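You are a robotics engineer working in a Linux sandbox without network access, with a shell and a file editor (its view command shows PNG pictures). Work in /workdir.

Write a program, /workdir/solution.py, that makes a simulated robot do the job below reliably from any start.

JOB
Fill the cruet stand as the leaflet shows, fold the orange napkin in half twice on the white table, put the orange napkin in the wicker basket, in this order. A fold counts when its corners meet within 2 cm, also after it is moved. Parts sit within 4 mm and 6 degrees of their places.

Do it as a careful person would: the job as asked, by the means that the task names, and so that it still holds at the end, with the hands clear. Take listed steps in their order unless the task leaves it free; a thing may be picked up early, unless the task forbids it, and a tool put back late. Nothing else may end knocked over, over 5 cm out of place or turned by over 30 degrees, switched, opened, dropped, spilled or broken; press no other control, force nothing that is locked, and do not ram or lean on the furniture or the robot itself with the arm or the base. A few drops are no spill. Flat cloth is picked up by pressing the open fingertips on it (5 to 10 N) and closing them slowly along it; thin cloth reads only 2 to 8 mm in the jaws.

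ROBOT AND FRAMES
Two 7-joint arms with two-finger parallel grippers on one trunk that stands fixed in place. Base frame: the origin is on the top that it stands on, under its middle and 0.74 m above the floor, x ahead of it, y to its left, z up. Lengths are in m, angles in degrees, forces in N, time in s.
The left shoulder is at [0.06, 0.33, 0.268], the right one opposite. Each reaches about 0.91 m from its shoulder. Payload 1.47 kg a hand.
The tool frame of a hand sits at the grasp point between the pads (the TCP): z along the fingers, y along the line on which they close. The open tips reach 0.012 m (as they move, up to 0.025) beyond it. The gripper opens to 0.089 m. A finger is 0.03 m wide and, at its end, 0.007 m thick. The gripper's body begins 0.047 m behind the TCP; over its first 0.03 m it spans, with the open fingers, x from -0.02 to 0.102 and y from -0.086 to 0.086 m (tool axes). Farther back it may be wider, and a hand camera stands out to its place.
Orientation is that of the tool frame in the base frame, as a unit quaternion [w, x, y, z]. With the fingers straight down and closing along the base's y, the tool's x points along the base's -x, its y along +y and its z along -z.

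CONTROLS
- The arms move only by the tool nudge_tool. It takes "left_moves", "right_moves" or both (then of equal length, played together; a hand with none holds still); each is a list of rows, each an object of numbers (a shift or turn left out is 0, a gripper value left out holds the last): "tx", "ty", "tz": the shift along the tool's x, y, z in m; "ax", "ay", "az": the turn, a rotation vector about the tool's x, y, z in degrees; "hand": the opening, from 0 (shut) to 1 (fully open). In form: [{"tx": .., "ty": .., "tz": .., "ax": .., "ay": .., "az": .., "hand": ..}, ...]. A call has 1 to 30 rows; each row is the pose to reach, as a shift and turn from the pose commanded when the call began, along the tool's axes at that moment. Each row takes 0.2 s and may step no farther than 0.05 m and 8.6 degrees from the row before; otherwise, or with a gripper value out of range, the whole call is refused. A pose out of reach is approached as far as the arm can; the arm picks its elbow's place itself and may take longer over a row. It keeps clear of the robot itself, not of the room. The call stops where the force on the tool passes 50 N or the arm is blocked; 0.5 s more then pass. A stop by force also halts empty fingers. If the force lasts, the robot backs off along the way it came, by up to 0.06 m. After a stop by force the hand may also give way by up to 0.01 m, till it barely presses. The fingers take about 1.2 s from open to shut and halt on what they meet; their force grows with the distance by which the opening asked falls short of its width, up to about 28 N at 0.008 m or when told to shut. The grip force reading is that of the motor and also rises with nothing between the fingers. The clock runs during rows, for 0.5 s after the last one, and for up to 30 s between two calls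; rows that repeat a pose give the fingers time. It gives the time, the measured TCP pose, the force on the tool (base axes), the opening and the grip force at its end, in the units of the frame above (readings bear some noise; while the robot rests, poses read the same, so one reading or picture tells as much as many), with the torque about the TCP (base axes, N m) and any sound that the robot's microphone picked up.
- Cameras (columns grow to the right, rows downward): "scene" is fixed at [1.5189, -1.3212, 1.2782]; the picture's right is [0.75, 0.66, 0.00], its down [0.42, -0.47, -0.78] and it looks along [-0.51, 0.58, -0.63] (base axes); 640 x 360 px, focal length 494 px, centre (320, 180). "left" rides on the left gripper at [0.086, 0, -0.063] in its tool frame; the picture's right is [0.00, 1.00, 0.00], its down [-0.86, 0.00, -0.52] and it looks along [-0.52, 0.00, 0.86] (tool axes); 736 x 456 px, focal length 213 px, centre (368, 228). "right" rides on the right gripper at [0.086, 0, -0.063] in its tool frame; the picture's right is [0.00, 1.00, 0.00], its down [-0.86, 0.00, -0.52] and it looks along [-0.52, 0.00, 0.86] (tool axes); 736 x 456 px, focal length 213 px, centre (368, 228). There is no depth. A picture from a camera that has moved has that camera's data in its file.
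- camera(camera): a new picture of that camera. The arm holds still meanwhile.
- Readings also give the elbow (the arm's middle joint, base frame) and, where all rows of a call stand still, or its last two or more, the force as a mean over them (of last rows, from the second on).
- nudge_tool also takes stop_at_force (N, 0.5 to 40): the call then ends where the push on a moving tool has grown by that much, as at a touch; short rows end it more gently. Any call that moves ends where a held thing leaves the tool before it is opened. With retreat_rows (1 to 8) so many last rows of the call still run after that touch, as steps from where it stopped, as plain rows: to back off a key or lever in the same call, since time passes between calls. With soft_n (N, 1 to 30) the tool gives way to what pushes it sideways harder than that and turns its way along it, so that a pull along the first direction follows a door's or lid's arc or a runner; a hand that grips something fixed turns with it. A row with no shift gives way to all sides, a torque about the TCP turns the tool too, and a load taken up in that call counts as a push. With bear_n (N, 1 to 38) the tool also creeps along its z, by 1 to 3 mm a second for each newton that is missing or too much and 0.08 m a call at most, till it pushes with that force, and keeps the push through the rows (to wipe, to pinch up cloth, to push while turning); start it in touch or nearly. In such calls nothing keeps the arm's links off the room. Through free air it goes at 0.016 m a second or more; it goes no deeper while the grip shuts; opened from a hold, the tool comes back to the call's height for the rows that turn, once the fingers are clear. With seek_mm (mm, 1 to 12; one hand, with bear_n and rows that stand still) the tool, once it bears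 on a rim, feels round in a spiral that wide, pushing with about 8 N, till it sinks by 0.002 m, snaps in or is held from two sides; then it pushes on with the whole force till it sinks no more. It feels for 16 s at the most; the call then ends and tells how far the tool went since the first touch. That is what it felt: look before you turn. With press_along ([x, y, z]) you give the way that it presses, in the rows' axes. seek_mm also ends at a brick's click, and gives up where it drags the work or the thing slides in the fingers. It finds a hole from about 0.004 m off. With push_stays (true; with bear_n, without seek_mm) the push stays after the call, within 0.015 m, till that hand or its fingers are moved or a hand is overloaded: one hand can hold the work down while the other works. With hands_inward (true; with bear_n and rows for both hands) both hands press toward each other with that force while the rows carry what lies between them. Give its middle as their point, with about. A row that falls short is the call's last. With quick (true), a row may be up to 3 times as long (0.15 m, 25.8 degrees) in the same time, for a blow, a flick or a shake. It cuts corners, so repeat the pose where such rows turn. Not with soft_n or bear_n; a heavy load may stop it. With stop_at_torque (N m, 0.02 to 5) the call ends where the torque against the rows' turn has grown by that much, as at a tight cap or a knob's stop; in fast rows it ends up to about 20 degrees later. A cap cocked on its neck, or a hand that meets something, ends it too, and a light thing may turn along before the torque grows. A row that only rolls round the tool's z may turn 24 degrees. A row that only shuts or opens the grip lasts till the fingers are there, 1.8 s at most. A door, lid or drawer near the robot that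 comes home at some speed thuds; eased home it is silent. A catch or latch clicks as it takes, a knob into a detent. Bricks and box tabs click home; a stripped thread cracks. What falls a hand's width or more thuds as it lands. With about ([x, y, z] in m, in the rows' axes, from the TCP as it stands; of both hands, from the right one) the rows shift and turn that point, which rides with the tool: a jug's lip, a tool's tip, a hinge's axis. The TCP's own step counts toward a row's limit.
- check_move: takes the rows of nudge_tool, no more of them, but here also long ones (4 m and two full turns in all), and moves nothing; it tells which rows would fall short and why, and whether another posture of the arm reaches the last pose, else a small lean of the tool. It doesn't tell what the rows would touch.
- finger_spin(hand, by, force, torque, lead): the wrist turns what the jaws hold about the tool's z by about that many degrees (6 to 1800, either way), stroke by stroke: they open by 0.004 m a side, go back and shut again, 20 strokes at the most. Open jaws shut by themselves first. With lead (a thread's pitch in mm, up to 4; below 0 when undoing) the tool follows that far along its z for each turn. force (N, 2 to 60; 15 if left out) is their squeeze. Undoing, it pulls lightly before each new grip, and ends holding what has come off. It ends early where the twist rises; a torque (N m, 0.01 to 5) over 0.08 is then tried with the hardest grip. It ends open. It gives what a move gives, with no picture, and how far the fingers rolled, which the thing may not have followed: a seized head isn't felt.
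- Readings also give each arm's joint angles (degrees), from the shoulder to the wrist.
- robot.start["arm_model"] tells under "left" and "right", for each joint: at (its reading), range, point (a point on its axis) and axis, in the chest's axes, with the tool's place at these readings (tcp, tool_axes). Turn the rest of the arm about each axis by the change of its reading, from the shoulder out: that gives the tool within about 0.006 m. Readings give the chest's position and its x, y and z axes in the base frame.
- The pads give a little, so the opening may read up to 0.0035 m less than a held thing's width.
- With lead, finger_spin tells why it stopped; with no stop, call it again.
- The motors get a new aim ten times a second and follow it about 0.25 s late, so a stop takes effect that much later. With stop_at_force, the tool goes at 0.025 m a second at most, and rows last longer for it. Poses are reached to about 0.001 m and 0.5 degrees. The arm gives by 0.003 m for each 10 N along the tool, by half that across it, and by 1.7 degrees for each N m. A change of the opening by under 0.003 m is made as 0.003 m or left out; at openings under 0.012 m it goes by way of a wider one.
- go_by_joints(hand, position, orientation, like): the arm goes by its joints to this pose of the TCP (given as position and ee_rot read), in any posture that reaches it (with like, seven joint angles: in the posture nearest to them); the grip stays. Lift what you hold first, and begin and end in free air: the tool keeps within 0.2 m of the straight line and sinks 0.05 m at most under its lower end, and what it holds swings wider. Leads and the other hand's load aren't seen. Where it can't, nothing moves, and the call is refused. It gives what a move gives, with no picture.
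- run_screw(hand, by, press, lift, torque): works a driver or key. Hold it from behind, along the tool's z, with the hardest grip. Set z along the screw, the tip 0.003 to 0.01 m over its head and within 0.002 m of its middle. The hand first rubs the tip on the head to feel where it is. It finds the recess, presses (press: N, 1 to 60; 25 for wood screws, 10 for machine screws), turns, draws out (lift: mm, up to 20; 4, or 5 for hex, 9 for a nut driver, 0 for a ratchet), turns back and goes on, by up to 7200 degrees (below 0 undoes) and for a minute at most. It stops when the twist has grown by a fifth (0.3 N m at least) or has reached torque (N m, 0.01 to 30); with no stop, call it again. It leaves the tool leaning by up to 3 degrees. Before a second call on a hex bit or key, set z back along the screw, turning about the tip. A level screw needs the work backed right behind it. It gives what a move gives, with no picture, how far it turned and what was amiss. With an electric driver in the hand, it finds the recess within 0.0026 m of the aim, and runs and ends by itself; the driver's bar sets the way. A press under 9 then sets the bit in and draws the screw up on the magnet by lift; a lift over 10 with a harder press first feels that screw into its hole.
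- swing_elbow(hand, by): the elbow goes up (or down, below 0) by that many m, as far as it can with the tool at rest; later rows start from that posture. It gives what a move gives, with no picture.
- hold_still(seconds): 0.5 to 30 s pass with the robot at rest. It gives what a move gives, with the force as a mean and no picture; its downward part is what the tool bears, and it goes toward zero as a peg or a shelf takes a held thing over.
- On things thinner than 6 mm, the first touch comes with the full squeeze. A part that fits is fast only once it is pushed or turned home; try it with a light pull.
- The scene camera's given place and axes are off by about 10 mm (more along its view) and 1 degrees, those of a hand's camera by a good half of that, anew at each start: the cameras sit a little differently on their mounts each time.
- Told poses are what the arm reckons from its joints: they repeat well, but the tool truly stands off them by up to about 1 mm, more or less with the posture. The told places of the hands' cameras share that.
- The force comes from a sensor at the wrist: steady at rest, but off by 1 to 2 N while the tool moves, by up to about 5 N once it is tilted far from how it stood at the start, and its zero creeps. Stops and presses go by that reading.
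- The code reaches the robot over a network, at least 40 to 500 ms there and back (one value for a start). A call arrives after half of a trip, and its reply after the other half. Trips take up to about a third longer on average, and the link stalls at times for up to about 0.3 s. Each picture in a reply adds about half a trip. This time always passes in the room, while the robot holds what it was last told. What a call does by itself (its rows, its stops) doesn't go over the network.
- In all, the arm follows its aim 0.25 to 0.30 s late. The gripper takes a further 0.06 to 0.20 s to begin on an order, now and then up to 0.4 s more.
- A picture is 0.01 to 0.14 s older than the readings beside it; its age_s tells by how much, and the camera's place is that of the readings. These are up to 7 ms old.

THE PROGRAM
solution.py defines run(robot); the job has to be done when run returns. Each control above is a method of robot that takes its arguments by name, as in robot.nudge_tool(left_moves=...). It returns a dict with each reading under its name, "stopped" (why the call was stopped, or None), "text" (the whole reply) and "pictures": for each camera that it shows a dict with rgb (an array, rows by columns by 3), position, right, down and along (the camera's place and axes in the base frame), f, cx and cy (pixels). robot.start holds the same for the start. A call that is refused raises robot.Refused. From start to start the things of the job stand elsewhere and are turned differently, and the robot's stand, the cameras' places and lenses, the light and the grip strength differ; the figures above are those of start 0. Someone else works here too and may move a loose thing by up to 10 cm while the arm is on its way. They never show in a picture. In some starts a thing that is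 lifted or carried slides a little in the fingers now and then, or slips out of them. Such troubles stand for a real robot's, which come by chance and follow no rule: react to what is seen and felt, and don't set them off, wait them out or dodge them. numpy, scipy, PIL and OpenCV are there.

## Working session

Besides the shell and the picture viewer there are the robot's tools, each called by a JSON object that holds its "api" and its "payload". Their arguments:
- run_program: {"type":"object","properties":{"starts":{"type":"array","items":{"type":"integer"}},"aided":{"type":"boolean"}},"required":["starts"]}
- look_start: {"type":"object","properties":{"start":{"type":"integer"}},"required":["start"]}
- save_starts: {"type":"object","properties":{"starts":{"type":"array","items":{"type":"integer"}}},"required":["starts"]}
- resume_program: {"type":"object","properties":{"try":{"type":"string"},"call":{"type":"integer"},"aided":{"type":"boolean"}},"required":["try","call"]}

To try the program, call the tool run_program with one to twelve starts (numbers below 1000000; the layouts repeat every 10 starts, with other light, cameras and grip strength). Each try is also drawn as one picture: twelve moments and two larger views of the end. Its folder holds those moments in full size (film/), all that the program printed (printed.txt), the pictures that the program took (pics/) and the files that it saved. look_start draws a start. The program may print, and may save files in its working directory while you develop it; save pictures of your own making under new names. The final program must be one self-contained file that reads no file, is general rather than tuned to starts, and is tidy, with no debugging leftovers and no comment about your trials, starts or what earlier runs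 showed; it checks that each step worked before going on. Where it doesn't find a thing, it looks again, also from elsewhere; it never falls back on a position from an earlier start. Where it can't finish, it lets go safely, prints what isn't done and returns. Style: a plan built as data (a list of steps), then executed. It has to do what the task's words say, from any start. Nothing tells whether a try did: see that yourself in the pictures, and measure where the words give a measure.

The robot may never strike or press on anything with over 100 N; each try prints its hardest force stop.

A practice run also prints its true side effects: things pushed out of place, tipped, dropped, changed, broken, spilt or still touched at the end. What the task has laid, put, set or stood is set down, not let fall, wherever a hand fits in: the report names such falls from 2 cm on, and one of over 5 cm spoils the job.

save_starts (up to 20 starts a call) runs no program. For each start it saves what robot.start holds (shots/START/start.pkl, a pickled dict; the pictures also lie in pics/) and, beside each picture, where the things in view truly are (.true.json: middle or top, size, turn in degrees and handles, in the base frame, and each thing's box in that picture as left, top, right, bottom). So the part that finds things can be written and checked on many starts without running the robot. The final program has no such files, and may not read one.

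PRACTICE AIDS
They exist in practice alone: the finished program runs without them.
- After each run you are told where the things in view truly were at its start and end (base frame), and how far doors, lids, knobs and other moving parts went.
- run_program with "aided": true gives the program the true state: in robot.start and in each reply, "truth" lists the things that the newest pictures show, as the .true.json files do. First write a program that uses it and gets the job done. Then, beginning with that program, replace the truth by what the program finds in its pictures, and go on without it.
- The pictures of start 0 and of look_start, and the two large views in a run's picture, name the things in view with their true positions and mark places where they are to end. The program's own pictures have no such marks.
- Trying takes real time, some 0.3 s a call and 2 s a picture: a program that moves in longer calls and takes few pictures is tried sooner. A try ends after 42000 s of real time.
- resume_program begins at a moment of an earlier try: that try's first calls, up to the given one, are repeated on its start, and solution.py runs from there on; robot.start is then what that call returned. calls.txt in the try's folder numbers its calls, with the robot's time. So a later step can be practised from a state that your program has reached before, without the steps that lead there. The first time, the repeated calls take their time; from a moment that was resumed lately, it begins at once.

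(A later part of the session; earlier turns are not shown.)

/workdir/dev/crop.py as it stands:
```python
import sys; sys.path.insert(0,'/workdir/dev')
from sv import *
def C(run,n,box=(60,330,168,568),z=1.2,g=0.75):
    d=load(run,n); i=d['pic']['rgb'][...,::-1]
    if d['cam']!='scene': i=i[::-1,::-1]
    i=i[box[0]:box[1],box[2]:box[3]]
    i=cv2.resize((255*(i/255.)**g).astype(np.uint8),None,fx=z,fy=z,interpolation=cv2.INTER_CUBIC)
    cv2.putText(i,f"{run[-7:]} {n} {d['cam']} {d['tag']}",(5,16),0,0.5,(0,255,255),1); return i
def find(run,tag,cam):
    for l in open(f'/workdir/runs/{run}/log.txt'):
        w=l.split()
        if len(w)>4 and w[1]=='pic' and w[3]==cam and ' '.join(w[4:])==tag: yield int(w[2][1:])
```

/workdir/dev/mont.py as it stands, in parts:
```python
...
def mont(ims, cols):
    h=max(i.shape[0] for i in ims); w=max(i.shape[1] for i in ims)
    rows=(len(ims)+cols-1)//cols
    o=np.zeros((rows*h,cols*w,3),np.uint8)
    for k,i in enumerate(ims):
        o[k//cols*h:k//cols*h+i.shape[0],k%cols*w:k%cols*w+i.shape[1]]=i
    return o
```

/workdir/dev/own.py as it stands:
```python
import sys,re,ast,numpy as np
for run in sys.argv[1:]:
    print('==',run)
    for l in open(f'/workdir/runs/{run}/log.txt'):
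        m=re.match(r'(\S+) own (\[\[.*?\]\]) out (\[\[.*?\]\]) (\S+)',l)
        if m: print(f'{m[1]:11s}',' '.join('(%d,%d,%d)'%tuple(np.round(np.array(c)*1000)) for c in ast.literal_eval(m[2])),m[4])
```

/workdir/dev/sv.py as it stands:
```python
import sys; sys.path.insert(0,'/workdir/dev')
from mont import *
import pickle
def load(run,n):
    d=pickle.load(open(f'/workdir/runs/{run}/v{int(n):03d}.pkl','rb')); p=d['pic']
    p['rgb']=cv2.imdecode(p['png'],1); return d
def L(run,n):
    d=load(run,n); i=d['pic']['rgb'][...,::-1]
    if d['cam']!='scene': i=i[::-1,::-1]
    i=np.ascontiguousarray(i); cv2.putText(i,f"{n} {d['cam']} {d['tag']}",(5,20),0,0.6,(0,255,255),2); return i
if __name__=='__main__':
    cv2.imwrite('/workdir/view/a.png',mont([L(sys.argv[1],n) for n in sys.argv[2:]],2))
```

{"api": "run_program", "payload": {"starts": [7,17,6,16,2,12,1,9,5,10], "aided": true}}

```text
start 7: the program ran to its end; ended at 122 s after 69 calls; force stops 0; side effects: none; picture: runs/009_start7/film.png
truly, at the start (base frame, m): cruet stand middle [0.485, -0.145, 0.082], turned 90.0 degrees; table oil bottle middle [0.654, -0.334, 0.068], turned 94.0 degrees; green sauce bottle middle [0.744, -0.328, 0.068], turned 94.0 degrees; table vinegar bottle middle [0.565, -0.341, 0.068], turned 94.0 degrees; table salt shaker middle [0.625, -0.412, 0.037], turned 94.0 degrees; table pepper shaker middle [0.764, -0.402, 0.037], turned 94.0 degrees; table paprika shaker middle [0.555, -0.416, 0.037], turned 94.0 degrees; toothpick holder middle [0.694, -0.407, 0.037], turned 94.0 degrees; orange napkin middle [0.653, 0.349, 0.0], its own corners [[0.836, 0.179, 0.001], [0.821, 0.522, 0.001], [0.479, 0.513, 0.001], [0.494, 0.17, 0.001]], 100% lying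 open; white table top [0.39, -0.025, 0.0], turned 90.0 degrees; wicker basket inside top [0.694, -0.009, 0.004], turned 88.0 degrees
truly, at the end (base frame, m): cruet stand middle [0.485, -0.145, 0.082], turned 90.0 degrees; table oil bottle middle [0.654, -0.334, 0.068], turned 94.0 degrees; green sauce bottle middle [0.744, -0.328, 0.068], turned 94.0 degrees; table vinegar bottle middle [0.565, -0.341, 0.068], turned 94.0 degrees; table salt shaker middle [0.625, -0.412, 0.037], turned 94.0 degrees; table pepper shaker middle [0.764, -0.402, 0.037], turned 94.0 degrees; table paprika shaker middle [0.555, -0.416, 0.037], turned 94.0 degrees; toothpick holder middle [0.694, -0.407, 0.037], turned 94.0 degrees; orange napkin middle [0.739, 0.043, 0.024], its own corners [[0.628, 0.054, 0.005], [0.759, -0.078, 0.005], [0.723, 0.155, 0.026], [0.763, 0.073, 0.025]], 27% lying open; white table top [0.39, -0.025, 0.0], turned 90.0 degrees; wicker basket inside top [0.694, -0.009, 0.004], turned 88.0 degrees; wicker basket middle [0.694, -0.009, 0.019], turned 88.0 degrees; brown cruet tray middle [0.657, -0.367, 0.006], turned 94.0 degrees
truly, parts that move: burger press plunger slides from 0 (shut) to 85 (open) mm: -0 at the start, -0 to -0 on the way, -0 at the end; salad spinner lid turns from 0 (shut) to 105 (open) degrees: -0 at the start, -0 to -0 on the way, -0 at the end; salad spinner basket turns from 0 (shut) to 360 (open) degrees: -0 at the start, -0 to -0 on the way, -0 at the end; salad spinner crank turns from 0 (shut) to 360 (open) degrees: -0 at the start, -0 to -0 on the way, -0 at the end
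((-0.002, 0.04), (0.005, 0.04), 0.01, 6)
 pinch [[0.0024, 0.0032], [0.0024, 0.002], [0.0024, 0.002]]
fold1 [-40, 3] [-23, -3]
 pinch [[0.0028, 0.0044], [0.0028, 0.0044], [0.0028, 0.0044]]
fold2 [47, 98] [43, 81] [76, 76]
 pinch [[0.0076, 0.0108], [0.0024, 0.0104], [0.002, 0.0104]]
basket [135, 19] [95, 101] [131, -132]

start 17: the program ran to its end; ended at 140 s after 70 calls; force stops 0; side effects: none; picture: runs/009_start17/film.png
truly, at the start (base frame, m): cruet stand middle [0.485, -0.145, 0.082], turned 90.0 degrees; table oil bottle middle [0.654, -0.334, 0.068], turned 94.0 degrees; green sauce bottle middle [0.744, -0.328, 0.068], turned 94.0 degrees; table vinegar bottle middle [0.565, -0.341, 0.068], turned 94.0 degrees; table salt shaker middle [0.625, -0.412, 0.037], turned 94.0 degrees; table pepper shaker middle [0.764, -0.402, 0.037], turned 94.0 degrees; table paprika shaker middle [0.555, -0.416, 0.037], turned 94.0 degrees; toothpick holder middle [0.694, -0.407, 0.037], turned 94.0 degrees; orange napkin middle [0.653, 0.349, 0.0], its own corners [[0.836, 0.179, 0.001], [0.821, 0.522, 0.001], [0.479, 0.513, 0.001], [0.494, 0.17, 0.001]], 100% lying open; white table top [0.39, -0.025, 0.0], turned 90.0 degrees; wicker basket inside top [0.694, -0.009, 0.004], turned 88.0 degrees; cruet leaflet middle [0.227, -0.361, 0.133], turned 92.0 degrees
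truly, at the end (base frame, m): cruet stand middle [0.485, -0.145, 0.082], turned 90.0 degrees; table oil bottle middle [0.654, -0.334, 0.068], turned 94.0 degrees; green sauce bottle middle [0.744, -0.328, 0.068], turned 94.0 degrees; table vinegar bottle middle [0.565, -0.341, 0.068], turned 94.0 degrees; table salt shaker middle [0.625, -0.412, 0.037], turned 94.0 degrees; table pepper shaker middle [0.764, -0.402, 0.037], turned 94.0 degrees; table paprika shaker middle [0.555, -0.416, 0.037], turned 94.0 degrees; toothpick holder middle [0.694, -0.407, 0.037], turned 94.0 degrees; orange napkin middle [0.706, -0.01, 0.023], its own corners [[0.727, 0.049, 0.024], [0.804, -0.019, 0.006], [0.801, -0.042, 0.02], [0.654, 0.098, 0.028]], 18% lying open; white table top [0.39, -0.025, 0.0], turned 90.0 degrees; wicker basket inside top [0.694, -0.009, 0.004], turned 88.0 degrees; wicker basket middle [0.694, -0.009, 0.019], turned 88.0 degrees; brown cruet tray middle [0.657, -0.367, 0.006], turned 94.0 degrees
truly, parts that move: burger press plunger slides from 0 (shut) to 85 (open) mm: -0 at the start, -0 to -0 on the way, -0 at the end; salad spinner lid turns from 0 (shut) to 105 (open) degrees: -0 at the start, -0 to -0 on the way, -0 at the end; salad spinner basket turns from 0 (shut) to 360 (open) degrees: -0 at the start, -0 to -0 on the way, -0 at the end; salad spinner crank turns from 0 (shut) to 360 (open) degrees: -0 at the start, -0 to -0 on the way, -0 at the end
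((-0.003, 0.05), (0.005, 0.055), 0.01, 6)
 pinch [[0.0032, 0.0024], [0.002, 0.0024], [0.002, 0.0024]]
fold1 [-49, 4] [-30, -3]
 pinch [[0.0092, 0.006], [0.0032, 0.0048], [0.0032, 0.0048]]
fold2 [-55, 15] [-46, 50] [-7, 50]
 pinch [[0.002, 0.0024], [0.002, 0.0024], [0.002, 0.0024]]
basket [-73, 49] [74, -91] [77, -68]

start 6: the program ran to its end; ended at 78 s after 45 calls; force stops 0; side effects: none; picture: runs/009_start6/film.png
truly, at the start (base frame, m): cruet stand middle [0.485, -0.145, 0.082], turned 90.0 degrees; table oil bottle middle [0.662, -0.338, 0.068], turned 80.0 degrees; green sauce bottle middle [0.75, -0.353, 0.068], turned 80.0 degrees; table vinegar bottle middle [0.573, -0.323, 0.068], turned 80.0 degrees; table salt shaker middle [0.615, -0.406, 0.037], turned 80.0 degrees; table pepper shaker middle [0.753, -0.429, 0.037], turned 80.0 degrees; table paprika shaker middle [0.546, -0.395, 0.037], turned 80.0 degrees; toothpick holder middle [0.684, -0.418, 0.037], turned 80.0 degrees; orange napkin middle [0.582, 0.348, 0.0], its own corners [[0.793, 0.213, 0.001], [0.716, 0.548, 0.001], [0.381, 0.478, 0.001], [0.458, 0.143, 0.001]], 100% lying open; white table top [0.39, -0.025, 0.0], turned 90.0 degrees; wicker basket inside top [0.693, -0.042, 0.004], turned 92.0 degrees; cruet leaflet middle [0.254, -0.394, 0.133], turned 90.0 degrees
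truly, at the end (base frame, m): cruet stand middle [0.485, -0.145, 0.082], turned 90.0 degrees; table oil bottle middle [0.662, -0.338, 0.068], turned 80.0 degrees; green sauce bottle middle [0.75, -0.353, 0.068], turned 80.0 degrees; table vinegar bottle middle [0.573, -0.323, 0.068], turned 80.0 degrees; table salt shaker middle [0.615, -0.406, 0.037], turned 80.0 degrees; table pepper shaker middle [0.753, -0.429, 0.037], turned 80.0 degrees; table paprika shaker middle [0.546, -0.395, 0.037], turned 80.0 degrees; toothpick holder middle [0.684, -0.418, 0.037], turned 80.0 degrees; orange napkin middle [0.46, 0.301, 0.003], its own corners [[0.537, 0.133, 0.001], [0.525, 0.47, 0.001], [0.494, 0.465, 0.003], [0.502, 0.136, 0.014]], 46% lying open; white table top [0.39, -0.025, 0.0], turned 90.0 degrees; wicker basket inside top [0.693, -0.042, 0.004], turned 92.0 degrees; burger press plunger middle [0.49, 0.72, 0.302], slid to -0.0 (shut 0.0, open 0.085); salad spinner basket middle [0.2, 0.755, 0.169], turned to -0.0 degrees (shut 0.0, open 360.0); salad spinner middle [0.191, 0.755, 0.187], turned 90.0 degrees; salad spinner lid middle [0.205, 0.755, 0.255], turned to -0.0 degrees (shut 0.0, open 105.0)
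truly, parts that move: burger press plunger slides from 0 (shut) to 85 (open) mm: -0 at the start, -0 to -0 on the way, -0 at the end; salad spinner lid turns from 0 (shut) to 105 (open) degrees: -0 at the start, -0 to -0 on the way, -0 at the end; salad spinner basket turns from 0 (shut) to 360 (open) degrees: -0 at the start, -0 to -0 on the way, -0 at the end; salad spinner crank turns from 0 (shut) to 360 (open) degrees: -0 at the start, -0 to -0 on the way, -0 at the end
((-0.002, 0.04), (0.01, 0.05), 0.016, 6)
 pinch [[0.0024, 0.0024], [0.0024, 0.0024], [0.0024, 0.0024]]
fold1 [-32, 3] [-32, -3]
 pinch [[0.0299, 0.0293], [0.0323, 0.0323], [0.0323, 0.0323]]
TROUBLE f2:open right cannot reach [0.37054658 0.4639018  0.02      ]

start 16: the program ran to its end; ended at 41 s after 20 calls; force stops 0; side effects: basket napkin is still touched; picture: runs/009_start16/film.png
truly, at the start (base frame, m): cruet stand middle [0.485, -0.145, 0.082], turned 90.0 degrees; table oil bottle middle [0.662, -0.338, 0.068], turned 80.0 degrees; green sauce bottle middle [0.751, -0.353, 0.068], turned 80.0 degrees; table vinegar bottle middle [0.573, -0.323, 0.068], turned 80.0 degrees; table salt shaker middle [0.615, -0.406, 0.037], turned 80.0 degrees; table pepper shaker middle [0.753, -0.429, 0.037], turned 80.0 degrees; table paprika shaker middle [0.546, -0.394, 0.037], turned 80.0 degrees; toothpick holder middle [0.684, -0.418, 0.037], turned 80.0 degrees; orange napkin middle [0.582, 0.348, 0.0], its own corners [[0.793, 0.213, 0.001], [0.716, 0.548, 0.001], [0.381, 0.478, 0.001], [0.458, 0.143, 0.001]], 100% lying open; white table top [0.39, -0.025, 0.0], turned 90.0 degrees; wicker basket inside top [0.693, -0.042, 0.004], turned 92.0 degrees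; cruet leaflet middle [0.254, -0.394, 0.133], turned 90.0 degrees
truly, at the end (base frame, m): cruet stand middle [0.485, -0.145, 0.082], turned 90.0 degrees; table oil bottle middle [0.662, -0.338, 0.068], turned 80.0 degrees; green sauce bottle middle [0.751, -0.353, 0.068], turned 80.0 degrees; table vinegar bottle middle [0.573, -0.323, 0.068], turned 80.0 degrees; table salt shaker middle [0.615, -0.406, 0.037], turned 80.0 degrees; table pepper shaker middle [0.753, -0.429, 0.037], turned 80.0 degrees; table paprika shaker middle [0.546, -0.394, 0.037], turned 80.0 degrees; toothpick holder middle [0.684, -0.418, 0.037], turned 80.0 degrees; orange napkin middle [0.462, 0.396, 0.022], its own corners [[0.692, 0.303, 0.001], [0.513, 0.597, -0.003], [0.321, 0.477, 0.146], [0.364, 0.212, 0.001]], 81% lying open; white table top [0.39, -0.025, 0.0], turned 90.0 degrees; wicker basket inside top [0.693, -0.042, 0.004], turned 92.0 degrees; salad spinner basket middle [0.2, 0.755, 0.169], turned to -0.0 degrees (shut 0.0, open 360.0); salad spinner middle [0.191, 0.755, 0.187], turned 90.0 degrees; salad spinner lid middle [0.205, 0.755, 0.255], turned to -0.0 degrees (shut 0.0, open 105.0); burger press plunger middle [0.49, 0.72, 0.302], slid to -0.0 (shut 0.0, open 0.085); small glass middle [-0.03, 0.7, 0.17], turned 90.0 degrees
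truly, parts that move: burger press plunger slides from 0 (shut) to 85 (open) mm: -0 at the start, -0 to -0 on the way, -0 at the end; salad spinner lid turns from 0 (shut) to 105 (open) degrees: -0 at the start, -0 to -0 on the way, -0 at the end; salad spinner basket turns from 0 (shut) to 360 (open) degrees: -0 at the start, -0 to -0 on the way, -0 at the end
((0.004, 0.04), (0.01, 0.07), 0.01, 6)
 pinch [[0.0012, 0.0017], [0.0, 0.0017], [0.0, 0.0017]]
TROUBLE f1:up right cannot reach [0.64285479 0.29910993 0.01      ]

start 2: the program ran to its end; ended at 131 s after 69 calls; force stops 0; side effects: none; picture: runs/009_start2/film.png
truly, at the start (base frame, m): cruet stand middle [0.485, -0.249, 0.082], turned 91.0 degrees; table oil bottle middle [0.639, -0.441, 0.068], turned 93.0 degrees; green sauce bottle middle [0.729, -0.436, 0.068], turned 93.0 degrees; table vinegar bottle middle [0.549, -0.446, 0.068], turned 93.0 degrees; table salt shaker middle [0.608, -0.518, 0.037], turned 93.0 degrees; table pepper shaker middle [0.748, -0.51, 0.037], turned 93.0 degrees; table paprika shaker middle [0.538, -0.521, 0.037], turned 93.0 degrees; toothpick holder middle [0.678, -0.514, 0.037], turned 93.0 degrees; orange napkin middle [0.619, 0.246, 0.0], its own corners [[0.805, 0.078, 0.001], [0.784, 0.421, 0.001], [0.442, 0.407, 0.001], [0.463, 0.064, 0.001]], 100% lying open; white table top [0.39, -0.125, 0.0], turned 90.0 degrees; wicker basket inside top [0.699, -0.117, 0.004], turned 88.0 degrees; cruet leaflet middle [0.239, -0.46, 0.133], turned 93.0 degrees; wicker basket middle [0.699, -0.117, 0.019], turned 88.0 degrees
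truly, at the end (base frame, m): cruet stand middle [0.485, -0.249, 0.082], turned 91.0 degrees; table oil bottle middle [0.639, -0.441, 0.068], turned 93.0 degrees; green sauce bottle middle [0.729, -0.436, 0.068], turned 93.0 degrees; table vinegar bottle middle [0.549, -0.446, 0.068], turned 93.0 degrees; table salt shaker middle [0.608, -0.518, 0.037], turned 93.0 degrees; table pepper shaker middle [0.748, -0.51, 0.037], turned 93.0 degrees; table paprika shaker middle [0.538, -0.521, 0.037], turned 93.0 degrees; toothpick holder middle [0.678, -0.514, 0.037], turned 93.0 degrees; orange napkin middle [0.716, -0.095, 0.019], its own corners [[0.616, -0.129, 0.019], [0.81, -0.138, 0.006], [0.782, -0.028, 0.005], [0.713, -0.019, 0.005]], 28% lying open; white table top [0.39, -0.125, 0.0], turned 90.0 degrees; wicker basket inside top [0.699, -0.117, 0.004], turned 88.0 degrees; wicker basket middle [0.699, -0.117, 0.019], turned 88.0 degrees; brown cruet tray middle [0.641, -0.474, 0.006], turned 93.0 degrees
truly, parts that move: burger press plunger slides from 0 (shut) to 85 (open) mm: -0 at the start, -0 to -0 on the way, -0 at the end; salad spinner lid turns from 0 (shut) to 105 (open) degrees: -0 at the start, -0 to -0 on the way, -0 at the end; salad spinner basket turns from 0 (shut) to 360 (open) degrees: -0 at the start, -0 to -0 on the way, -0 at the end
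((-0.002, 0.04), (0.005, 0.055), 0.016, 4)
 pinch [[0.0024, 0.0019], [0.0024, 0.0019], [0.0024, 0.0019]]
fold1 [-33, 4] [-34, -2]
 pinch [[0.0031, 0.0031], [0.0029, 0.0029], [0.0029, 0.0029]]
fold2 [21, 126] [28, 137] [58, 137]
 pinch [[0.0012, 0.0031], [0.0012, 0.0031], [0.0012, 0.0031]]
basket [97, 110] [166, 101] [194, -9]

start 12: the program ran to its end; ended at 126 s after 70 calls; force stops 0; side effects: none; picture: runs/009_start12/film.png
truly, at the start (base frame, m): cruet stand middle [0.485, -0.249, 0.082], turned 91.0 degrees; table oil bottle middle [0.639, -0.441, 0.068], turned 93.0 degrees; green sauce bottle middle [0.729, -0.436, 0.068], turned 93.0 degrees; table vinegar bottle middle [0.549, -0.446, 0.068], turned 93.0 degrees; table salt shaker middle [0.608, -0.518, 0.037], turned 93.0 degrees; table pepper shaker middle [0.748, -0.51, 0.037], turned 93.0 degrees; table paprika shaker middle [0.538, -0.521, 0.037], turned 93.0 degrees; toothpick holder middle [0.678, -0.514, 0.037], turned 93.0 degrees; orange napkin middle [0.619, 0.246, 0.0], its own corners [[0.805, 0.078, 0.001], [0.784, 0.421, 0.001], [0.442, 0.407, 0.001], [0.463, 0.064, 0.001]], 100% lying open; white table top [0.39, -0.125, 0.0], turned 90.0 degrees; wicker basket inside top [0.699, -0.117, 0.004], turned 88.0 degrees; cruet leaflet middle [0.239, -0.46, 0.133], turned 93.0 degrees
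truly, at the end (base frame, m): cruet stand middle [0.485, -0.249, 0.082], turned 91.0 degrees; table oil bottle middle [0.639, -0.441, 0.068], turned 93.0 degrees; green sauce bottle middle [0.729, -0.436, 0.068], turned 93.0 degrees; table vinegar bottle middle [0.549, -0.446, 0.068], turned 93.0 degrees; table salt shaker middle [0.608, -0.518, 0.037], turned 93.0 degrees; table pepper shaker middle [0.748, -0.51, 0.037], turned 93.0 degrees; table paprika shaker middle [0.538, -0.521, 0.037], turned 93.0 degrees; toothpick holder middle [0.678, -0.514, 0.037], turned 93.0 degrees; orange napkin middle [0.731, -0.113, 0.018], its own corners [[0.799, -0.101, 0.043], [0.809, -0.174, 0.018], [0.711, -0.012, 0.011], [0.648, -0.061, 0.01]], 26% lying open; white table top [0.39, -0.125, 0.0], turned 90.0 degrees; wicker basket inside top [0.699, -0.117, 0.004], turned 88.0 degrees; wicker basket middle [0.699, -0.117, 0.019], turned 88.0 degrees; brown cruet tray middle [0.641, -0.474, 0.006], turned 93.0 degrees
truly, parts that move: burger press plunger slides from 0 (shut) to 85 (open) mm: -0 at the start, -0 to -0 on the way, -0 at the end; salad spinner lid turns from 0 (shut) to 105 (open) degrees: -0 at the start, -0 to -0 on the way, -0 at the end; salad spinner basket turns from 0 (shut) to 360 (open) degrees: -0 at the start, -0 to -0 on the way, -0 at the end
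((-0.004, 0.046), (0.015, 0.045), 0.007, 6)
 pinch [[0.0032, 0.0027], [0.002, 0.002], [0.002, 0.002]]
fold1 [-43, 4] [-28, -3]
 pinch [[0.0, 0.0035], [0.0, 0.0035], [0.0, 0.0035]]
fold2 [-57, -2] [-31, 52] [0, 59]
 pinch [[0.0015, 0.004], [0.0015, 0.0035], [0.0015, 0.0035]]
basket [-151, 40] [-88, 89] [10, -73]

start 1: the program ran to its end; ended at 83 s after 41 calls; force stops 0; side effects: none; picture: runs/009_start1/film.png
truly, at the start (base frame, m): cruet stand middle [0.485, -0.045, 0.082], turned 90.0 degrees; table oil bottle middle [0.684, -0.261, 0.068], turned 88.0 degrees; green sauce bottle middle [0.774, -0.265, 0.068], turned 88.0 degrees; table vinegar bottle middle [0.594, -0.257, 0.068], turned 88.0 degrees; table salt shaker middle [0.646, -0.334, 0.037], turned 88.0 degrees; table pepper shaker middle [0.785, -0.34, 0.037], turned 88.0 degrees; table paprika shaker middle [0.576, -0.331, 0.037], turned 88.0 degrees; toothpick holder middle [0.716, -0.337, 0.037], turned 88.0 degrees; orange napkin middle [0.612, 0.437, 0.0], its own corners [[0.8, 0.272, 0.001], [0.774, 0.615, 0.001], [0.433, 0.595, 0.001], [0.459, 0.252, 0.001]], 100% lying open; white table top [0.39, 0.075, 0.0], turned 90.0 degrees; wicker basket inside top [0.693, 0.087, 0.004], turned 91.0 degrees; cruet leaflet middle [0.27, -0.297, 0.133], turned 90.0 degrees
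truly, at the end (base frame, m): cruet stand middle [0.485, -0.045, 0.082], turned 90.0 degrees; table oil bottle middle [0.684, -0.261, 0.068], turned 88.0 degrees; green sauce bottle middle [0.774, -0.265, 0.068], turned 88.0 degrees; table vinegar bottle middle [0.594, -0.257, 0.068], turned 88.0 degrees; table salt shaker middle [0.646, -0.334, 0.037], turned 88.0 degrees; table pepper shaker middle [0.785, -0.34, 0.037], turned 88.0 degrees; table paprika shaker middle [0.576, -0.331, 0.037], turned 88.0 degrees; toothpick holder middle [0.716, -0.337, 0.037], turned 88.0 degrees; orange napkin middle [0.463, 0.404, 0.003], its own corners [[0.53, 0.229, 0.001], [0.529, 0.569, 0.001], [0.512, 0.569, 0.003], [0.501, 0.237, 0.01]], 47% lying open; white table top [0.39, 0.075, 0.0], turned 90.0 degrees; wicker basket inside top [0.693, 0.087, 0.004], turned 91.0 degrees; wicker basket middle [0.693, 0.087, 0.019], turned 91.0 degrees
truly, parts that move: burger press plunger slides from 0 (shut) to 85 (open) mm: -0 at the start, -0 to -0 on the way, -0 at the end; salad spinner lid turns from 0 (shut) to 105 (open) degrees: -0 at the start, -0 to -0 on the way, -0 at the end; salad spinner basket turns from 0 (shut) to 360 (open) degrees: -0 at the start, -0 to -0 on the way, -0 at the end
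((-0.002, 0.04), (0.004, 0.076), 0.01, 4)
 pinch [[0.0024, 0.0021], [0.0024, 0.0021], [0.0024, 0.0021]]
fold1 [-28, 4] [-14, 0]
 pinch [[0.0455, 0.0469], [0.0483, 0.0469], [0.0483, 0.0465]]
TROUBLE f2:up right cannot reach [0.38121969 0.47294804 0.06619546]

start 9: the program ran to its end; ended at 115 s after 69 calls; force stops 0; side effects: none; picture: runs/009_start9/film.png
truly, at the start (base frame, m): cruet stand middle [0.464, -0.236, 0.082], turned 92.0 degrees; table oil bottle middle [0.669, -0.44, 0.068], turned 94.0 degrees; green sauce bottle middle [0.759, -0.433, 0.068], turned 94.0 degrees; table vinegar bottle middle [0.579, -0.446, 0.068], turned 94.0 degrees; table salt shaker middle [0.639, -0.517, 0.037], turned 94.0 degrees; table pepper shaker middle [0.779, -0.507, 0.037], turned 94.0 degrees; table paprika shaker middle [0.57, -0.522, 0.037], turned 94.0 degrees; toothpick holder middle [0.709, -0.512, 0.037], turned 94.0 degrees; orange napkin middle [0.611, 0.243, 0.0], its own corners [[0.772, 0.051, 0.001], [0.798, 0.394, 0.001], [0.458, 0.427, 0.001], [0.432, 0.084, 0.001]], 100% lying open; white table top [0.39, -0.125, 0.0], turned 90.0 degrees; wicker basket inside top [0.706, -0.089, 0.004], turned 88.0 degrees; cruet leaflet middle [0.261, -0.465, 0.133], turned 93.0 degrees
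truly, at the end (base frame, m): cruet stand middle [0.464, -0.236, 0.082], turned 92.0 degrees; table oil bottle middle [0.669, -0.44, 0.068], turned 94.0 degrees; green sauce bottle middle [0.759, -0.433, 0.068], turned 94.0 degrees; table vinegar bottle middle [0.579, -0.446, 0.068], turned 94.0 degrees; table salt shaker middle [0.639, -0.517, 0.037], turned 94.0 degrees; table pepper shaker middle [0.779, -0.507, 0.037], turned 94.0 degrees; table paprika shaker middle [0.57, -0.522, 0.037], turned 94.0 degrees; toothpick holder middle [0.709, -0.512, 0.037], turned 94.0 degrees; orange napkin middle [0.754, -0.092, 0.023], its own corners [[0.724, -0.112, 0.029], [0.82, -0.139, 0.005], [0.689, -0.006, 0.005], [0.681, -0.023, 0.006]], 21% lying open; white table top [0.39, -0.125, 0.0], turned 90.0 degrees; wicker basket inside top [0.706, -0.089, 0.004], turned 88.0 degrees; wicker basket middle [0.706, -0.089, 0.019], turned 88.0 degrees; brown cruet tray middle [0.671, -0.473, 0.006], turned 94.0 degrees
truly, parts that move: burger press plunger slides from 0 (shut) to 85 (open) mm: -0 at the start, -0 to -0 on the way, -0 at the end; salad spinner lid turns from 0 (shut) to 105 (open) degrees: -0 at the start, -0 to -0 on the way, -0 at the end; salad spinner basket turns from 0 (shut) to 360 (open) degrees: -0 at the start, -0 to -0 on the way, -0 at the end; salad spinner crank turns from 0 (shut) to 360 (open) degrees: -0 at the start, -0 to -0 on the way, -0 at the end
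((-0.002, 0.04), (0.005, 0.055), 0.01, 9)
 pinch [[0.0036, 0.0024], [0.002, 0.0024], [0.002, 0.0024]]
fold1 [-41, 2] [-24, -4]
 pinch [[0.0036, 0.0048], [0.0036, 0.0048], [0.0036, 0.0048]]
fold2 [-48, 10] [-40, 60] [-9, 62]
 pinch [[0.0076, 0.002], [0.0048, 0.0016], [0.0016, 0.0016]]
basket [-43, 89] [-35, 106] [96, -27]

start 5: the program ran to its end; ended at 78 s after 44 calls; force stops 0; side effects: basket napkin is still touched; picture: runs/009_start5/film.png
truly, at the start (base frame, m): cruet stand middle [0.485, -0.095, 0.082], turned 90.0 degrees; table oil bottle middle [0.651, -0.292, 0.068], turned 80.0 degrees; green sauce bottle middle [0.739, -0.307, 0.068], turned 80.0 degrees; table vinegar bottle middle [0.562, -0.276, 0.068], turned 80.0 degrees; table salt shaker middle [0.603, -0.36, 0.037], turned 80.0 degrees; table pepper shaker middle [0.741, -0.384, 0.037], turned 80.0 degrees; table paprika shaker middle [0.534, -0.348, 0.037], turned 80.0 degrees; toothpick holder middle [0.672, -0.372, 0.037], turned 80.0 degrees; orange napkin middle [0.665, 0.389, 0.0], its own corners [[0.834, 0.204, 0.001], [0.846, 0.547, 0.001], [0.505, 0.567, 0.001], [0.492, 0.223, 0.001]], 100% lying open; white table top [0.39, 0.025, 0.0], turned 90.0 degrees; wicker basket inside top [0.706, -0.007, 0.004], turned 98.0 degrees; cruet leaflet middle [0.249, -0.325, 0.133], turned 100.0 degrees
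truly, at the end (base frame, m): cruet stand middle [0.485, -0.095, 0.082], turned 90.0 degrees; table oil bottle middle [0.651, -0.292, 0.068], turned 80.0 degrees; green sauce bottle middle [0.739, -0.307, 0.068], turned 80.0 degrees; table vinegar bottle middle [0.562, -0.276, 0.068], turned 80.0 degrees; table salt shaker middle [0.603, -0.36, 0.037], turned 80.0 degrees; table pepper shaker middle [0.741, -0.384, 0.037], turned 80.0 degrees; table paprika shaker middle [0.534, -0.348, 0.037], turned 80.0 degrees; toothpick holder middle [0.672, -0.372, 0.037], turned 80.0 degrees; orange napkin middle [0.504, 0.298, 0.008], its own corners [[0.58, 0.287, 0.003], [0.581, 0.39, 0.001], [0.556, 0.382, 0.003], [0.516, 0.285, 0.01]], 24% lying open; white table top [0.39, 0.025, 0.0], turned 90.0 degrees; wicker basket inside top [0.706, -0.007, 0.004], turned 98.0 degrees; wicker basket middle [0.706, -0.007, 0.019], turned 98.0 degrees
truly, parts that move: burger press plunger slides from 0 (shut) to 85 (open) mm: -0 at the start, -0 to -0 on the way, -0 at the end; salad spinner lid turns from 0 (shut) to 105 (open) degrees: -0 at the start, -0 to -0 on the way, -0 at the end; salad spinner basket turns from 0 (shut) to 360 (open) degrees: -0 at the start, -0 to -0 on the way, -0 at the end; fork drawer slides from 0 (shut) to 352 (open) mm: 0 at the start, 0 to 0 on the way, 0 at the end; salad spinner crank turns from 0 (shut) to 360 (open) degrees: -0 at the start, -0 to -0 on the way, -0 at the end
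((-0.003, 0.05), (0.02, 0.06), 0.01, 6)
 pinch [[0.0019, 0.0024], [0.0019, 0.0019], [0.0019, 0.0019]]
fold1 [-43, 4] [-35, -4]
 pinch [[0.0, 0.0036], [0.0, 0.0036], [0.0, 0.0036]]
TROUBLE f2:open right cannot reach [0.4322939  0.41272902 0.014     ]

start 10: the program ran to its end; ended at 145 s after 70 calls; force stops 0; side effects: none; picture: runs/009_start10/film.png
truly, at the start (base frame, m): cruet stand middle [0.485, -0.145, 0.082], turned 90.0 degrees; table oil bottle middle [0.676, -0.338, 0.068], turned 81.0 degrees; green sauce bottle middle [0.765, -0.353, 0.068], turned 81.0 degrees; table vinegar bottle middle [0.587, -0.323, 0.068], turned 81.0 degrees; table salt shaker middle [0.629, -0.406, 0.037], turned 81.0 degrees; table pepper shaker middle [0.767, -0.429, 0.037], turned 81.0 degrees; table paprika shaker middle [0.56, -0.394, 0.037], turned 81.0 degrees; toothpick holder middle [0.698, -0.418, 0.037], turned 81.0 degrees; orange napkin middle [0.663, 0.375, 0.0], its own corners [[0.838, 0.196, 0.001], [0.839, 0.54, 0.001], [0.497, 0.547, 0.001], [0.496, 0.203, 0.001]], 100% lying open; white table top [0.39, -0.025, 0.0], turned 90.0 degrees; wicker basket inside top [0.7, 0.006, 0.004], turned 94.0 degrees; cruet leaflet middle [0.229, -0.368, 0.133], turned 86.0 degrees; wicker basket middle [0.7, 0.006, 0.019], turned 94.0 degrees
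truly, at the end (base frame, m): cruet stand middle [0.485, -0.145, 0.082], turned 90.0 degrees; table oil bottle middle [0.676, -0.338, 0.068], turned 81.0 degrees; green sauce bottle middle [0.765, -0.353, 0.068], turned 81.0 degrees; table vinegar bottle middle [0.587, -0.323, 0.068], turned 81.0 degrees; table salt shaker middle [0.629, -0.406, 0.037], turned 81.0 degrees; table pepper shaker middle [0.767, -0.429, 0.037], turned 81.0 degrees; table paprika shaker middle [0.56, -0.394, 0.037], turned 81.0 degrees; toothpick holder middle [0.698, -0.418, 0.037], turned 81.0 degrees; orange napkin middle [0.702, 0.02, 0.021], its own corners [[0.73, -0.025, 0.005], [0.776, 0.01, 0.039], [0.756, 0.065, 0.034], [0.716, 0.107, 0.021]], 19% lying open; white table top [0.39, -0.025, 0.0], turned 90.0 degrees; wicker basket inside top [0.7, 0.006, 0.004], turned 94.0 degrees; wicker basket middle [0.7, 0.006, 0.019], turned 94.0 degrees; brown cruet tray middle [0.671, -0.37, 0.006], turned 81.0 degrees
truly, parts that move: burger press plunger slides from 0 (shut) to 85 (open) mm: -0 at the start, -0 to -0 on the way, -0 at the end; salad spinner lid turns from 0 (shut) to 105 (open) degrees: -0 at the start, -0 to -0 on the way, -0 at the end; salad spinner basket turns from 0 (shut) to 360 (open) degrees: -0 at the start, -0 to -0 on the way, -0 at the end; fork drawer slides from 0 (shut) to 352 (open) mm: 0 at the start, 0 to 0 on the way, 0 at the end; salad spinner crank turns from 0 (shut) to 360 (open) degrees: -0 at the start, -0 to -0 on the way, -0 at the end
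((-0.002, 0.04), (0.0, 0.04), 0.01, 4)
 pinch [[0.0025, 0.0025], [0.0025, 0.0025], [0.0025, 0.0025]]
fold1 [-12, 7] [-22, -4]
 pinch [[0.0025, 0.004], [0.0025, 0.004], [0.0025, 0.004]]
fold2 [48, 132] [36, 128] [69, 129]
 pinch [[0.0027, 0.002], [0.0025, 0.002], [0.0025, 0.002]]
basket [-14, 132] [26, 90] [46, 35]
```

```bash
cd /workdir
python dev/own.py 009_start7 009_start2 009_start17 009_start10 | grep -v "^c:"; python - <<'EOF'
import sys; sys.path.insert(0,'dev')
from crop import *
ims=[]
for r in ('009_start7','009_start2','009_start10'):
    for t,c in (('f1:up','left'),('f1:laid','left'),('f1:open','left'),('f1:done','left'),('f1:done','right'),('f2:hover','left')):
        ims.append(C(r,next(find(r,t,c)),(130,400,128,608),1.0))
cv2.imwrite('view/a.png',mont(ims,3))
EOF
```

```text
== 009_start7
f1:start    (836,179,1) (821,522,1) (479,513,1) (494,170,1) 0.002
f1:pinched  (817,176,1) (803,519,1) (497,511,4) (512,174,1) 0.02
f1:up       (531,154,1) (526,498,1) (319,500,153) (320,163,153) 0.17
f1:laid     (541,156,1) (521,497,1) (488,494,11) (493,157,10) 0.027
f1:open     (541,156,1) (521,497,1) (478,492,3) (482,158,3) 0.02
f1:done     (541,156,1) (522,497,1) (499,494,3) (501,159,6) 0.017
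f2:hover    (541,156,1) (522,497,1) (499,494,3) (501,159,6) 0.017
f2:pinched  (524,145,1) (520,481,1) (495,477,3) (491,179,3) 0.022
f2:up       (423,59,76) (541,340,1) (515,341,3) (492,135,146) 0.167
f2:laid     (469,238,46) (541,340,1) (510,344,3) (497,296,14) 0.046
f2:open     (470,236,43) (541,340,1) (510,345,3) (492,287,22) 0.043
f2:done     (464,267,56) (540,343,1) (507,348,3) (511,365,15) 0.056
== 009_start2
f1:start    (805,78,1) (784,421,1) (442,407,1) (463,64,1) 0.002
f1:pinched  (786,77,1) (765,420,1) (460,405,6) (480,69,5) 0.022
f1:up       (532,54,1) (528,397,1) (320,401,154) (320,63,155) 0.171
f1:laid     (535,53,1) (525,397,1) (489,394,17) (494,59,16) 0.033
f1:open     (535,53,1) (525,397,1) (478,393,3) (483,59,4) 0.02
f1:done     (536,53,1) (525,397,1) (491,395,3) (503,57,6) 0.02
f2:hover    (536,53,1) (525,397,1) (491,395,3) (503,57,6) 0.02
f2:pinched  (521,38,1) (527,371,1) (496,366,3) (500,87,14) 0.03
f2:up       (425,2,45) (526,248,1) (498,248,3) (501,33,137) 0.155
f2:laid     (458,105,10) (524,251,1) (495,251,3) (496,187,28) 0.045
f2:open     (458,101,10) (524,251,1) (495,251,3) (489,177,19) 0.038
f2:done     (466,114,7) (524,251,1) (494,251,3) (487,240,22) 0.036
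== 009_start17
f1:start    (836,179,1) (821,522,1) (479,513,1) (494,170,1) 0.002
f1:pinched  (817,181,1) (796,524,1) (500,509,3) (515,175,2) 0.018
f1:up       (540,153,1) (536,496,1) (319,500,144) (319,163,143) 0.16
f1:laid     (550,154,1) (530,495,1) (489,492,11) (493,156,11) 0.026
f1:open     (550,154,1) (530,495,1) (472,488,3) (482,157,3) 0.02
f1:done     (549,153,1) (540,494,1) (510,491,3) (500,157,6) 0.017
f2:hover    (549,153,1) (540,494,1) (510,491,3) (500,157,6) 0.017
f2:pinched  (544,166,1) (544,472,1) (513,470,3) (496,184,1) 0.026
f2:up       (544,123,113) (540,345,1) (508,343,3) (494,130,126) 0.153
f2:laid     (544,268,3) (541,344,1) (503,344,3) (494,280,10) 0.036
f2:open     (544,260,3) (541,344,1) (503,344,3) (491,270,12) 0.036
f2:done     (546,297,18) (539,347,1) (500,347,3) (491,312,24) 0.037
== 009_start10
f1:start    (838,196,1) (839,540,1) (497,547,1) (496,203,1) 0.002
f1:pinched  (819,194,1) (821,538,1) (514,543,6) (513,207,4) 0.022
f1:up       (523,149,1) (523,493,1) (320,501,155) (319,164,156) 0.172
f1:laid     (536,149,1) (516,491,1) (484,490,11) (485,154,14) 0.029
f1:open     (536,149,1) (516,491,1) (474,490,5) (472,157,12) 0.029
f1:done     (568,156,1) (511,491,1) (489,487,4) (556,163,16) 0.02
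f2:hover    (568,156,1) (511,491,1) (489,487,4) (556,163,16) 0.02
f2:pinched  (553,136,1) (508,472,1) (482,465,3) (557,179,20) 0.028
f2:up       (460,45,77) (537,340,1) (510,338,3) (565,140,166) 0.172
f2:laid     (470,209,29) (537,340,1) (505,339,3) (528,299,30) 0.036
f2:open     (475,209,23) (537,340,1) (505,339,3) (530,301,25) 0.035
f2:done     (468,211,27) (537,340,1) (504,339,3) (516,343,9) 0.037
```

View /workdir/view/a.png

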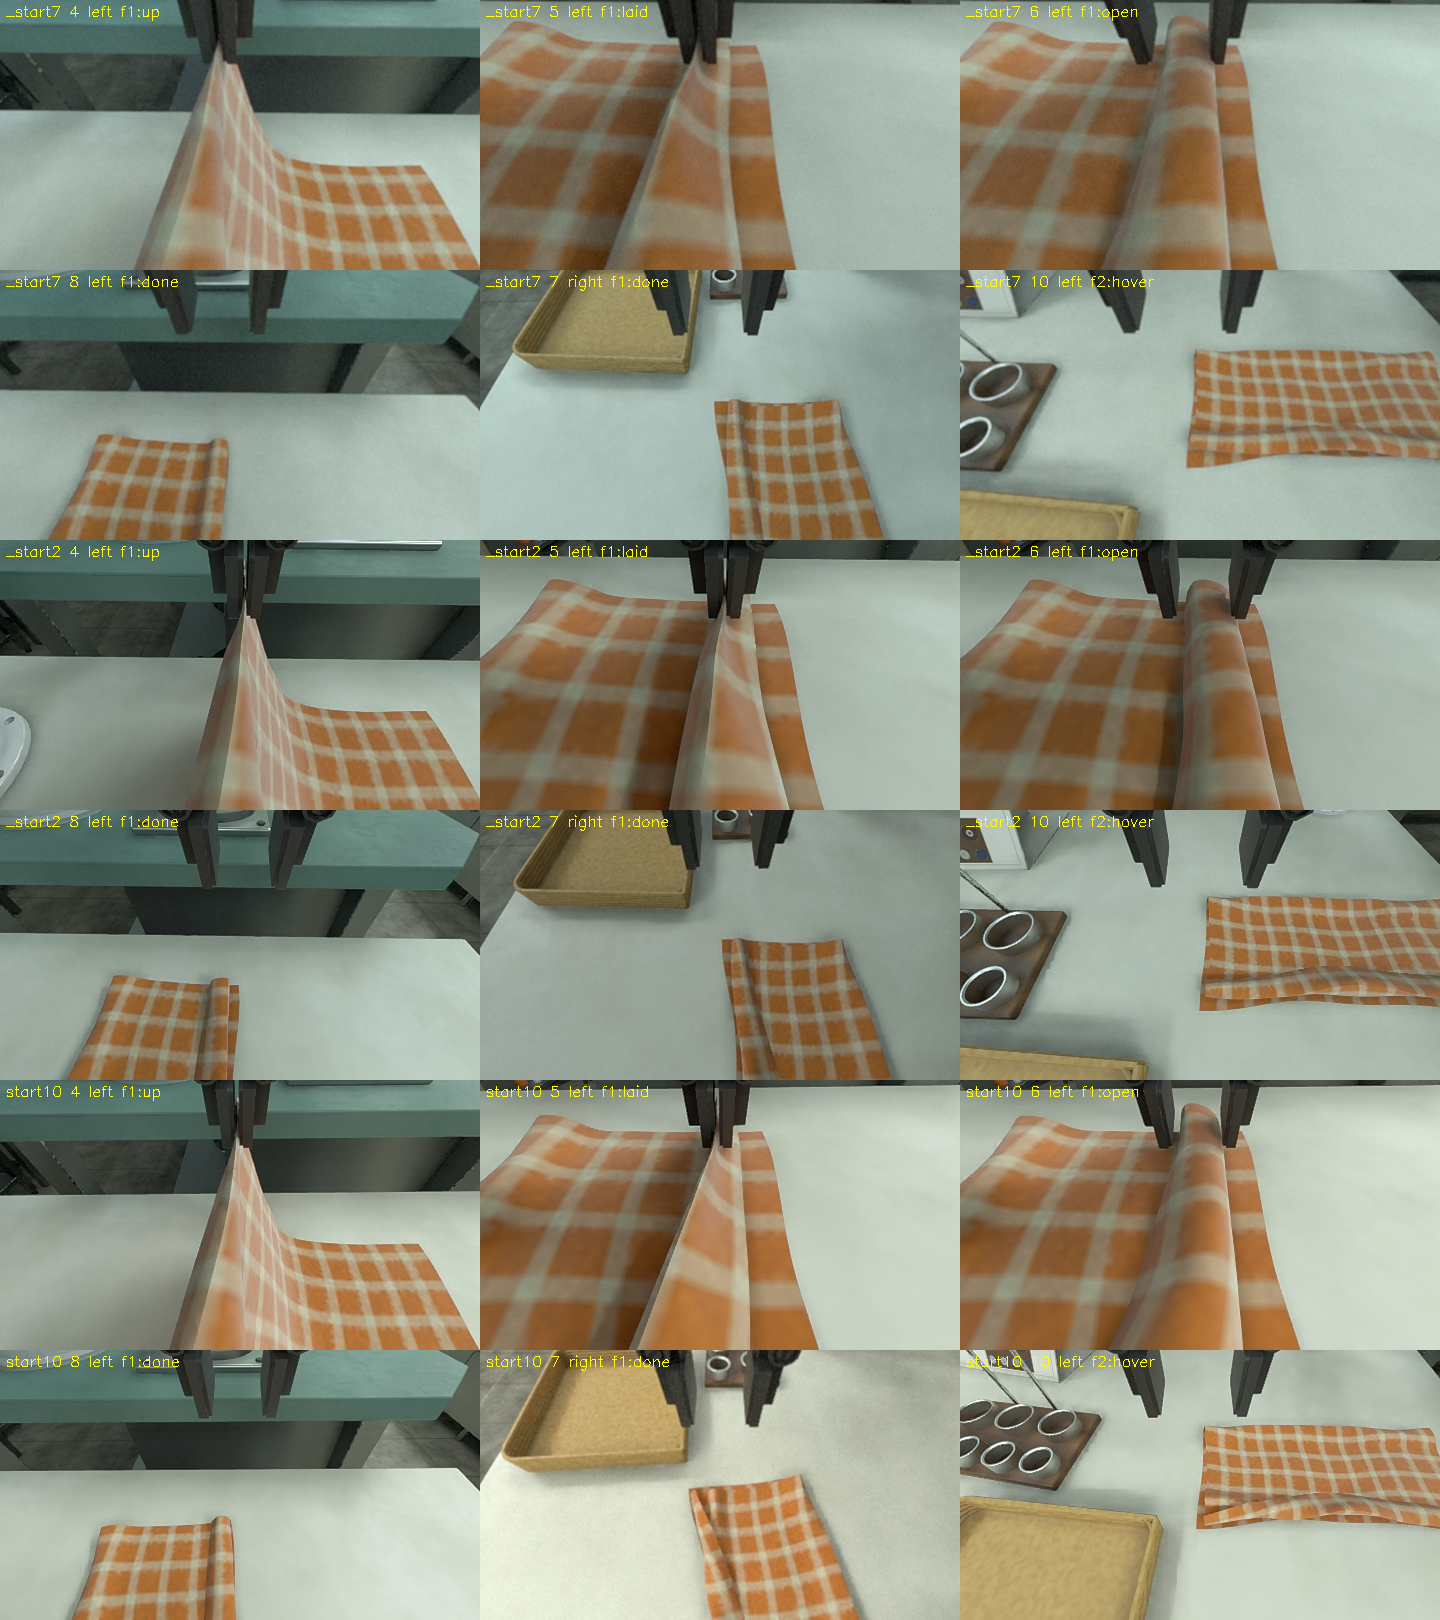

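```bash
cd /workdir; for r in 009_start6 009_start1 008_start9; do grep -B1 -A1 "bear_n" runs/$r/log.txt | grep nudge | tail -3 | cut -c1-420; done; grep bear_n runs/009_start*/log.txt | grep -c stopped; python - <<'EOF'
import sys; sys.path.insert(0,'dev')
from crop import *
ims=[]
for r in ('009_start17','009_start9'):
    for t,c in (('f2:pinched','right'),('f2:up','left'),('f2:up','right'),('f2:laid','left'),('f2:done','left'),('f2:done','right')):
        ims.append(C(r,next(find(r,t,c)),(130,400,128,608),1.0))
cv2.imwrite('view/a.png',mont(ims,3))
EOF
```

```text
32 60.2 nudge_  L1 [0.4985, 0.1685, 0.028] F[-0.3, -0.1, -0.1] o0.0504 g0.1 J[30.6, 22.5, -11.2, 123.4, 9.9, 40.6, 14.2] R1 [0.3743, 0.163, 0.0288] F[0.0, -0.1, -0.3] o0.0504 g0.1 J[31.0, 39.8, 32.0, 103.2, -39.7, 43.4, -96.9]  
33 62.9 nudge_ {'bear_n': 6} L10 [0.4999, 0.1674, 0.0288] F[-0.2, -0.2, 1.0] o0.0293 g0.5 J[30.6, 22.3, -11.1, 123.6, 9.9, 40.0, 14.4] R10 [0.3764, 0.1637, 0.0271] F[0.1, -0.4, -0.1] o0.0299 g0.2 J[31.2, 40.5, 31.9, 102.3, -39.6, 44.1, -97.2] stopped in row 6 (right hand): the held thing left the tool; the commanded pose is now the measured one 
34 64.9 nudge_  L6 [0.5005, 0.1671, 0.0339] F[-0.1, 0.3, -0.3] o0.0323 g0.1 J[30.6, 21.8, -11.2, 123.3, 9.6, 40.9, 14.6] R6 [0.3758, 0.1643, 0.0334] F[0.1, -0.3, 0.2] o0.0323 g0.0 J[31.0, 39.8, 32.3, 102.4, -39.2, 44.6, -97.5]  
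32 70.7 nudge_  L1 [0.4991, 0.2861, 0.0234] F[0.0, 0.1, 0.4] o0.0763 g0.0 J[46.6, 25.5, -41.0, 128.1, 26.9, 41.6, -12.1] R1 [0.3759, 0.2818, 0.0231] F[0.2, -0.3, 0.4] o0.0763 g0.2 J[48.1, 58.8, 27.1, 67.7, -36.0, 57.9, -99.6]  
33 74.8 nudge_ {'bear_n': 4} L13 [0.5008, 0.2866, 0.0265] F[0.1, -0.2, 1.7] o0.0469 g0.1 J[46.8, 25.4, -41.3, 127.7, 26.0, 42.0, -11.0] R13 [0.377, 0.2825, 0.0258] F[0.4, 0.2, 0.0] o0.0455 g0.1 J[48.2, 58.8, 27.2, 67.2, -35.8, 58.3, -99.8] stopped in row 7 (right hand): the held thing left the tool; the commanded pose is now the measured one 
34 76.8 nudge_  L6 [0.5018, 0.2867, 0.0321] F[0.0, 0.0, 0.1] o0.0469 g0.0 J[47.1, 24.6, -41.8, 127.5, 25.2, 42.8, -10.6] R6 [0.3759, 0.2826, 0.0314] F[-0.1, 0.0, -0.5] o0.0483 g0.1 J[48.2, 58.2, 27.3, 67.2, -35.6, 58.8, -99.8]  
16 45.7 nudge_ {'bear_n': 9} L10 [0.4824, 0.399, 0.0282] F[-1.4, -1.5, 10.1] o0.002 g28.5 J[6.3, 14.1, -11.6, 138.9, -26.2, 27.5, -75.9] R10 [0.4597, 0.1062, 0.026] F[0.2, 0.0, 10.3] o0.002 g27.4 J[21.7, 43.0, 30.7, 96.9, -27.9, 47.8, -20.8]  
38 71.5 nudge_  L1 [0.5271, 0.0335, 0.0311] F[0.0, -0.3, 0.1] o0.0396 g0.0 J[22.8, 36.8, 9.0, 98.4, 0.3, 53.5, 33.4] R1 [0.4024, 0.0264, 0.0311] F[0.8, 0.2, 0.5] o0.04 g0.6 J[8.7, 26.7, 38.6, 126.5, -46.0, 32.8, -100.6]  
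39 73.7 nudge_ {'bear_n': 9} L10 [0.5271, 0.0328, 0.0272] F[-0.5, -0.5, 0.4] o0.024 g0.0 J[23.1, 37.0, 8.8, 99.0, 0.0, 52.3, 33.7] R10 [0.4046, 0.0308, 0.029] F[0.1, 0.1, 1.5] o0.0248 g0.6 J[9.2, 27.3, 38.0, 126.1, -47.0, 31.9, -100.0] stopped in row 5 (left hand): the held thing left the tool; the commanded pose is now the measured one 
2
```

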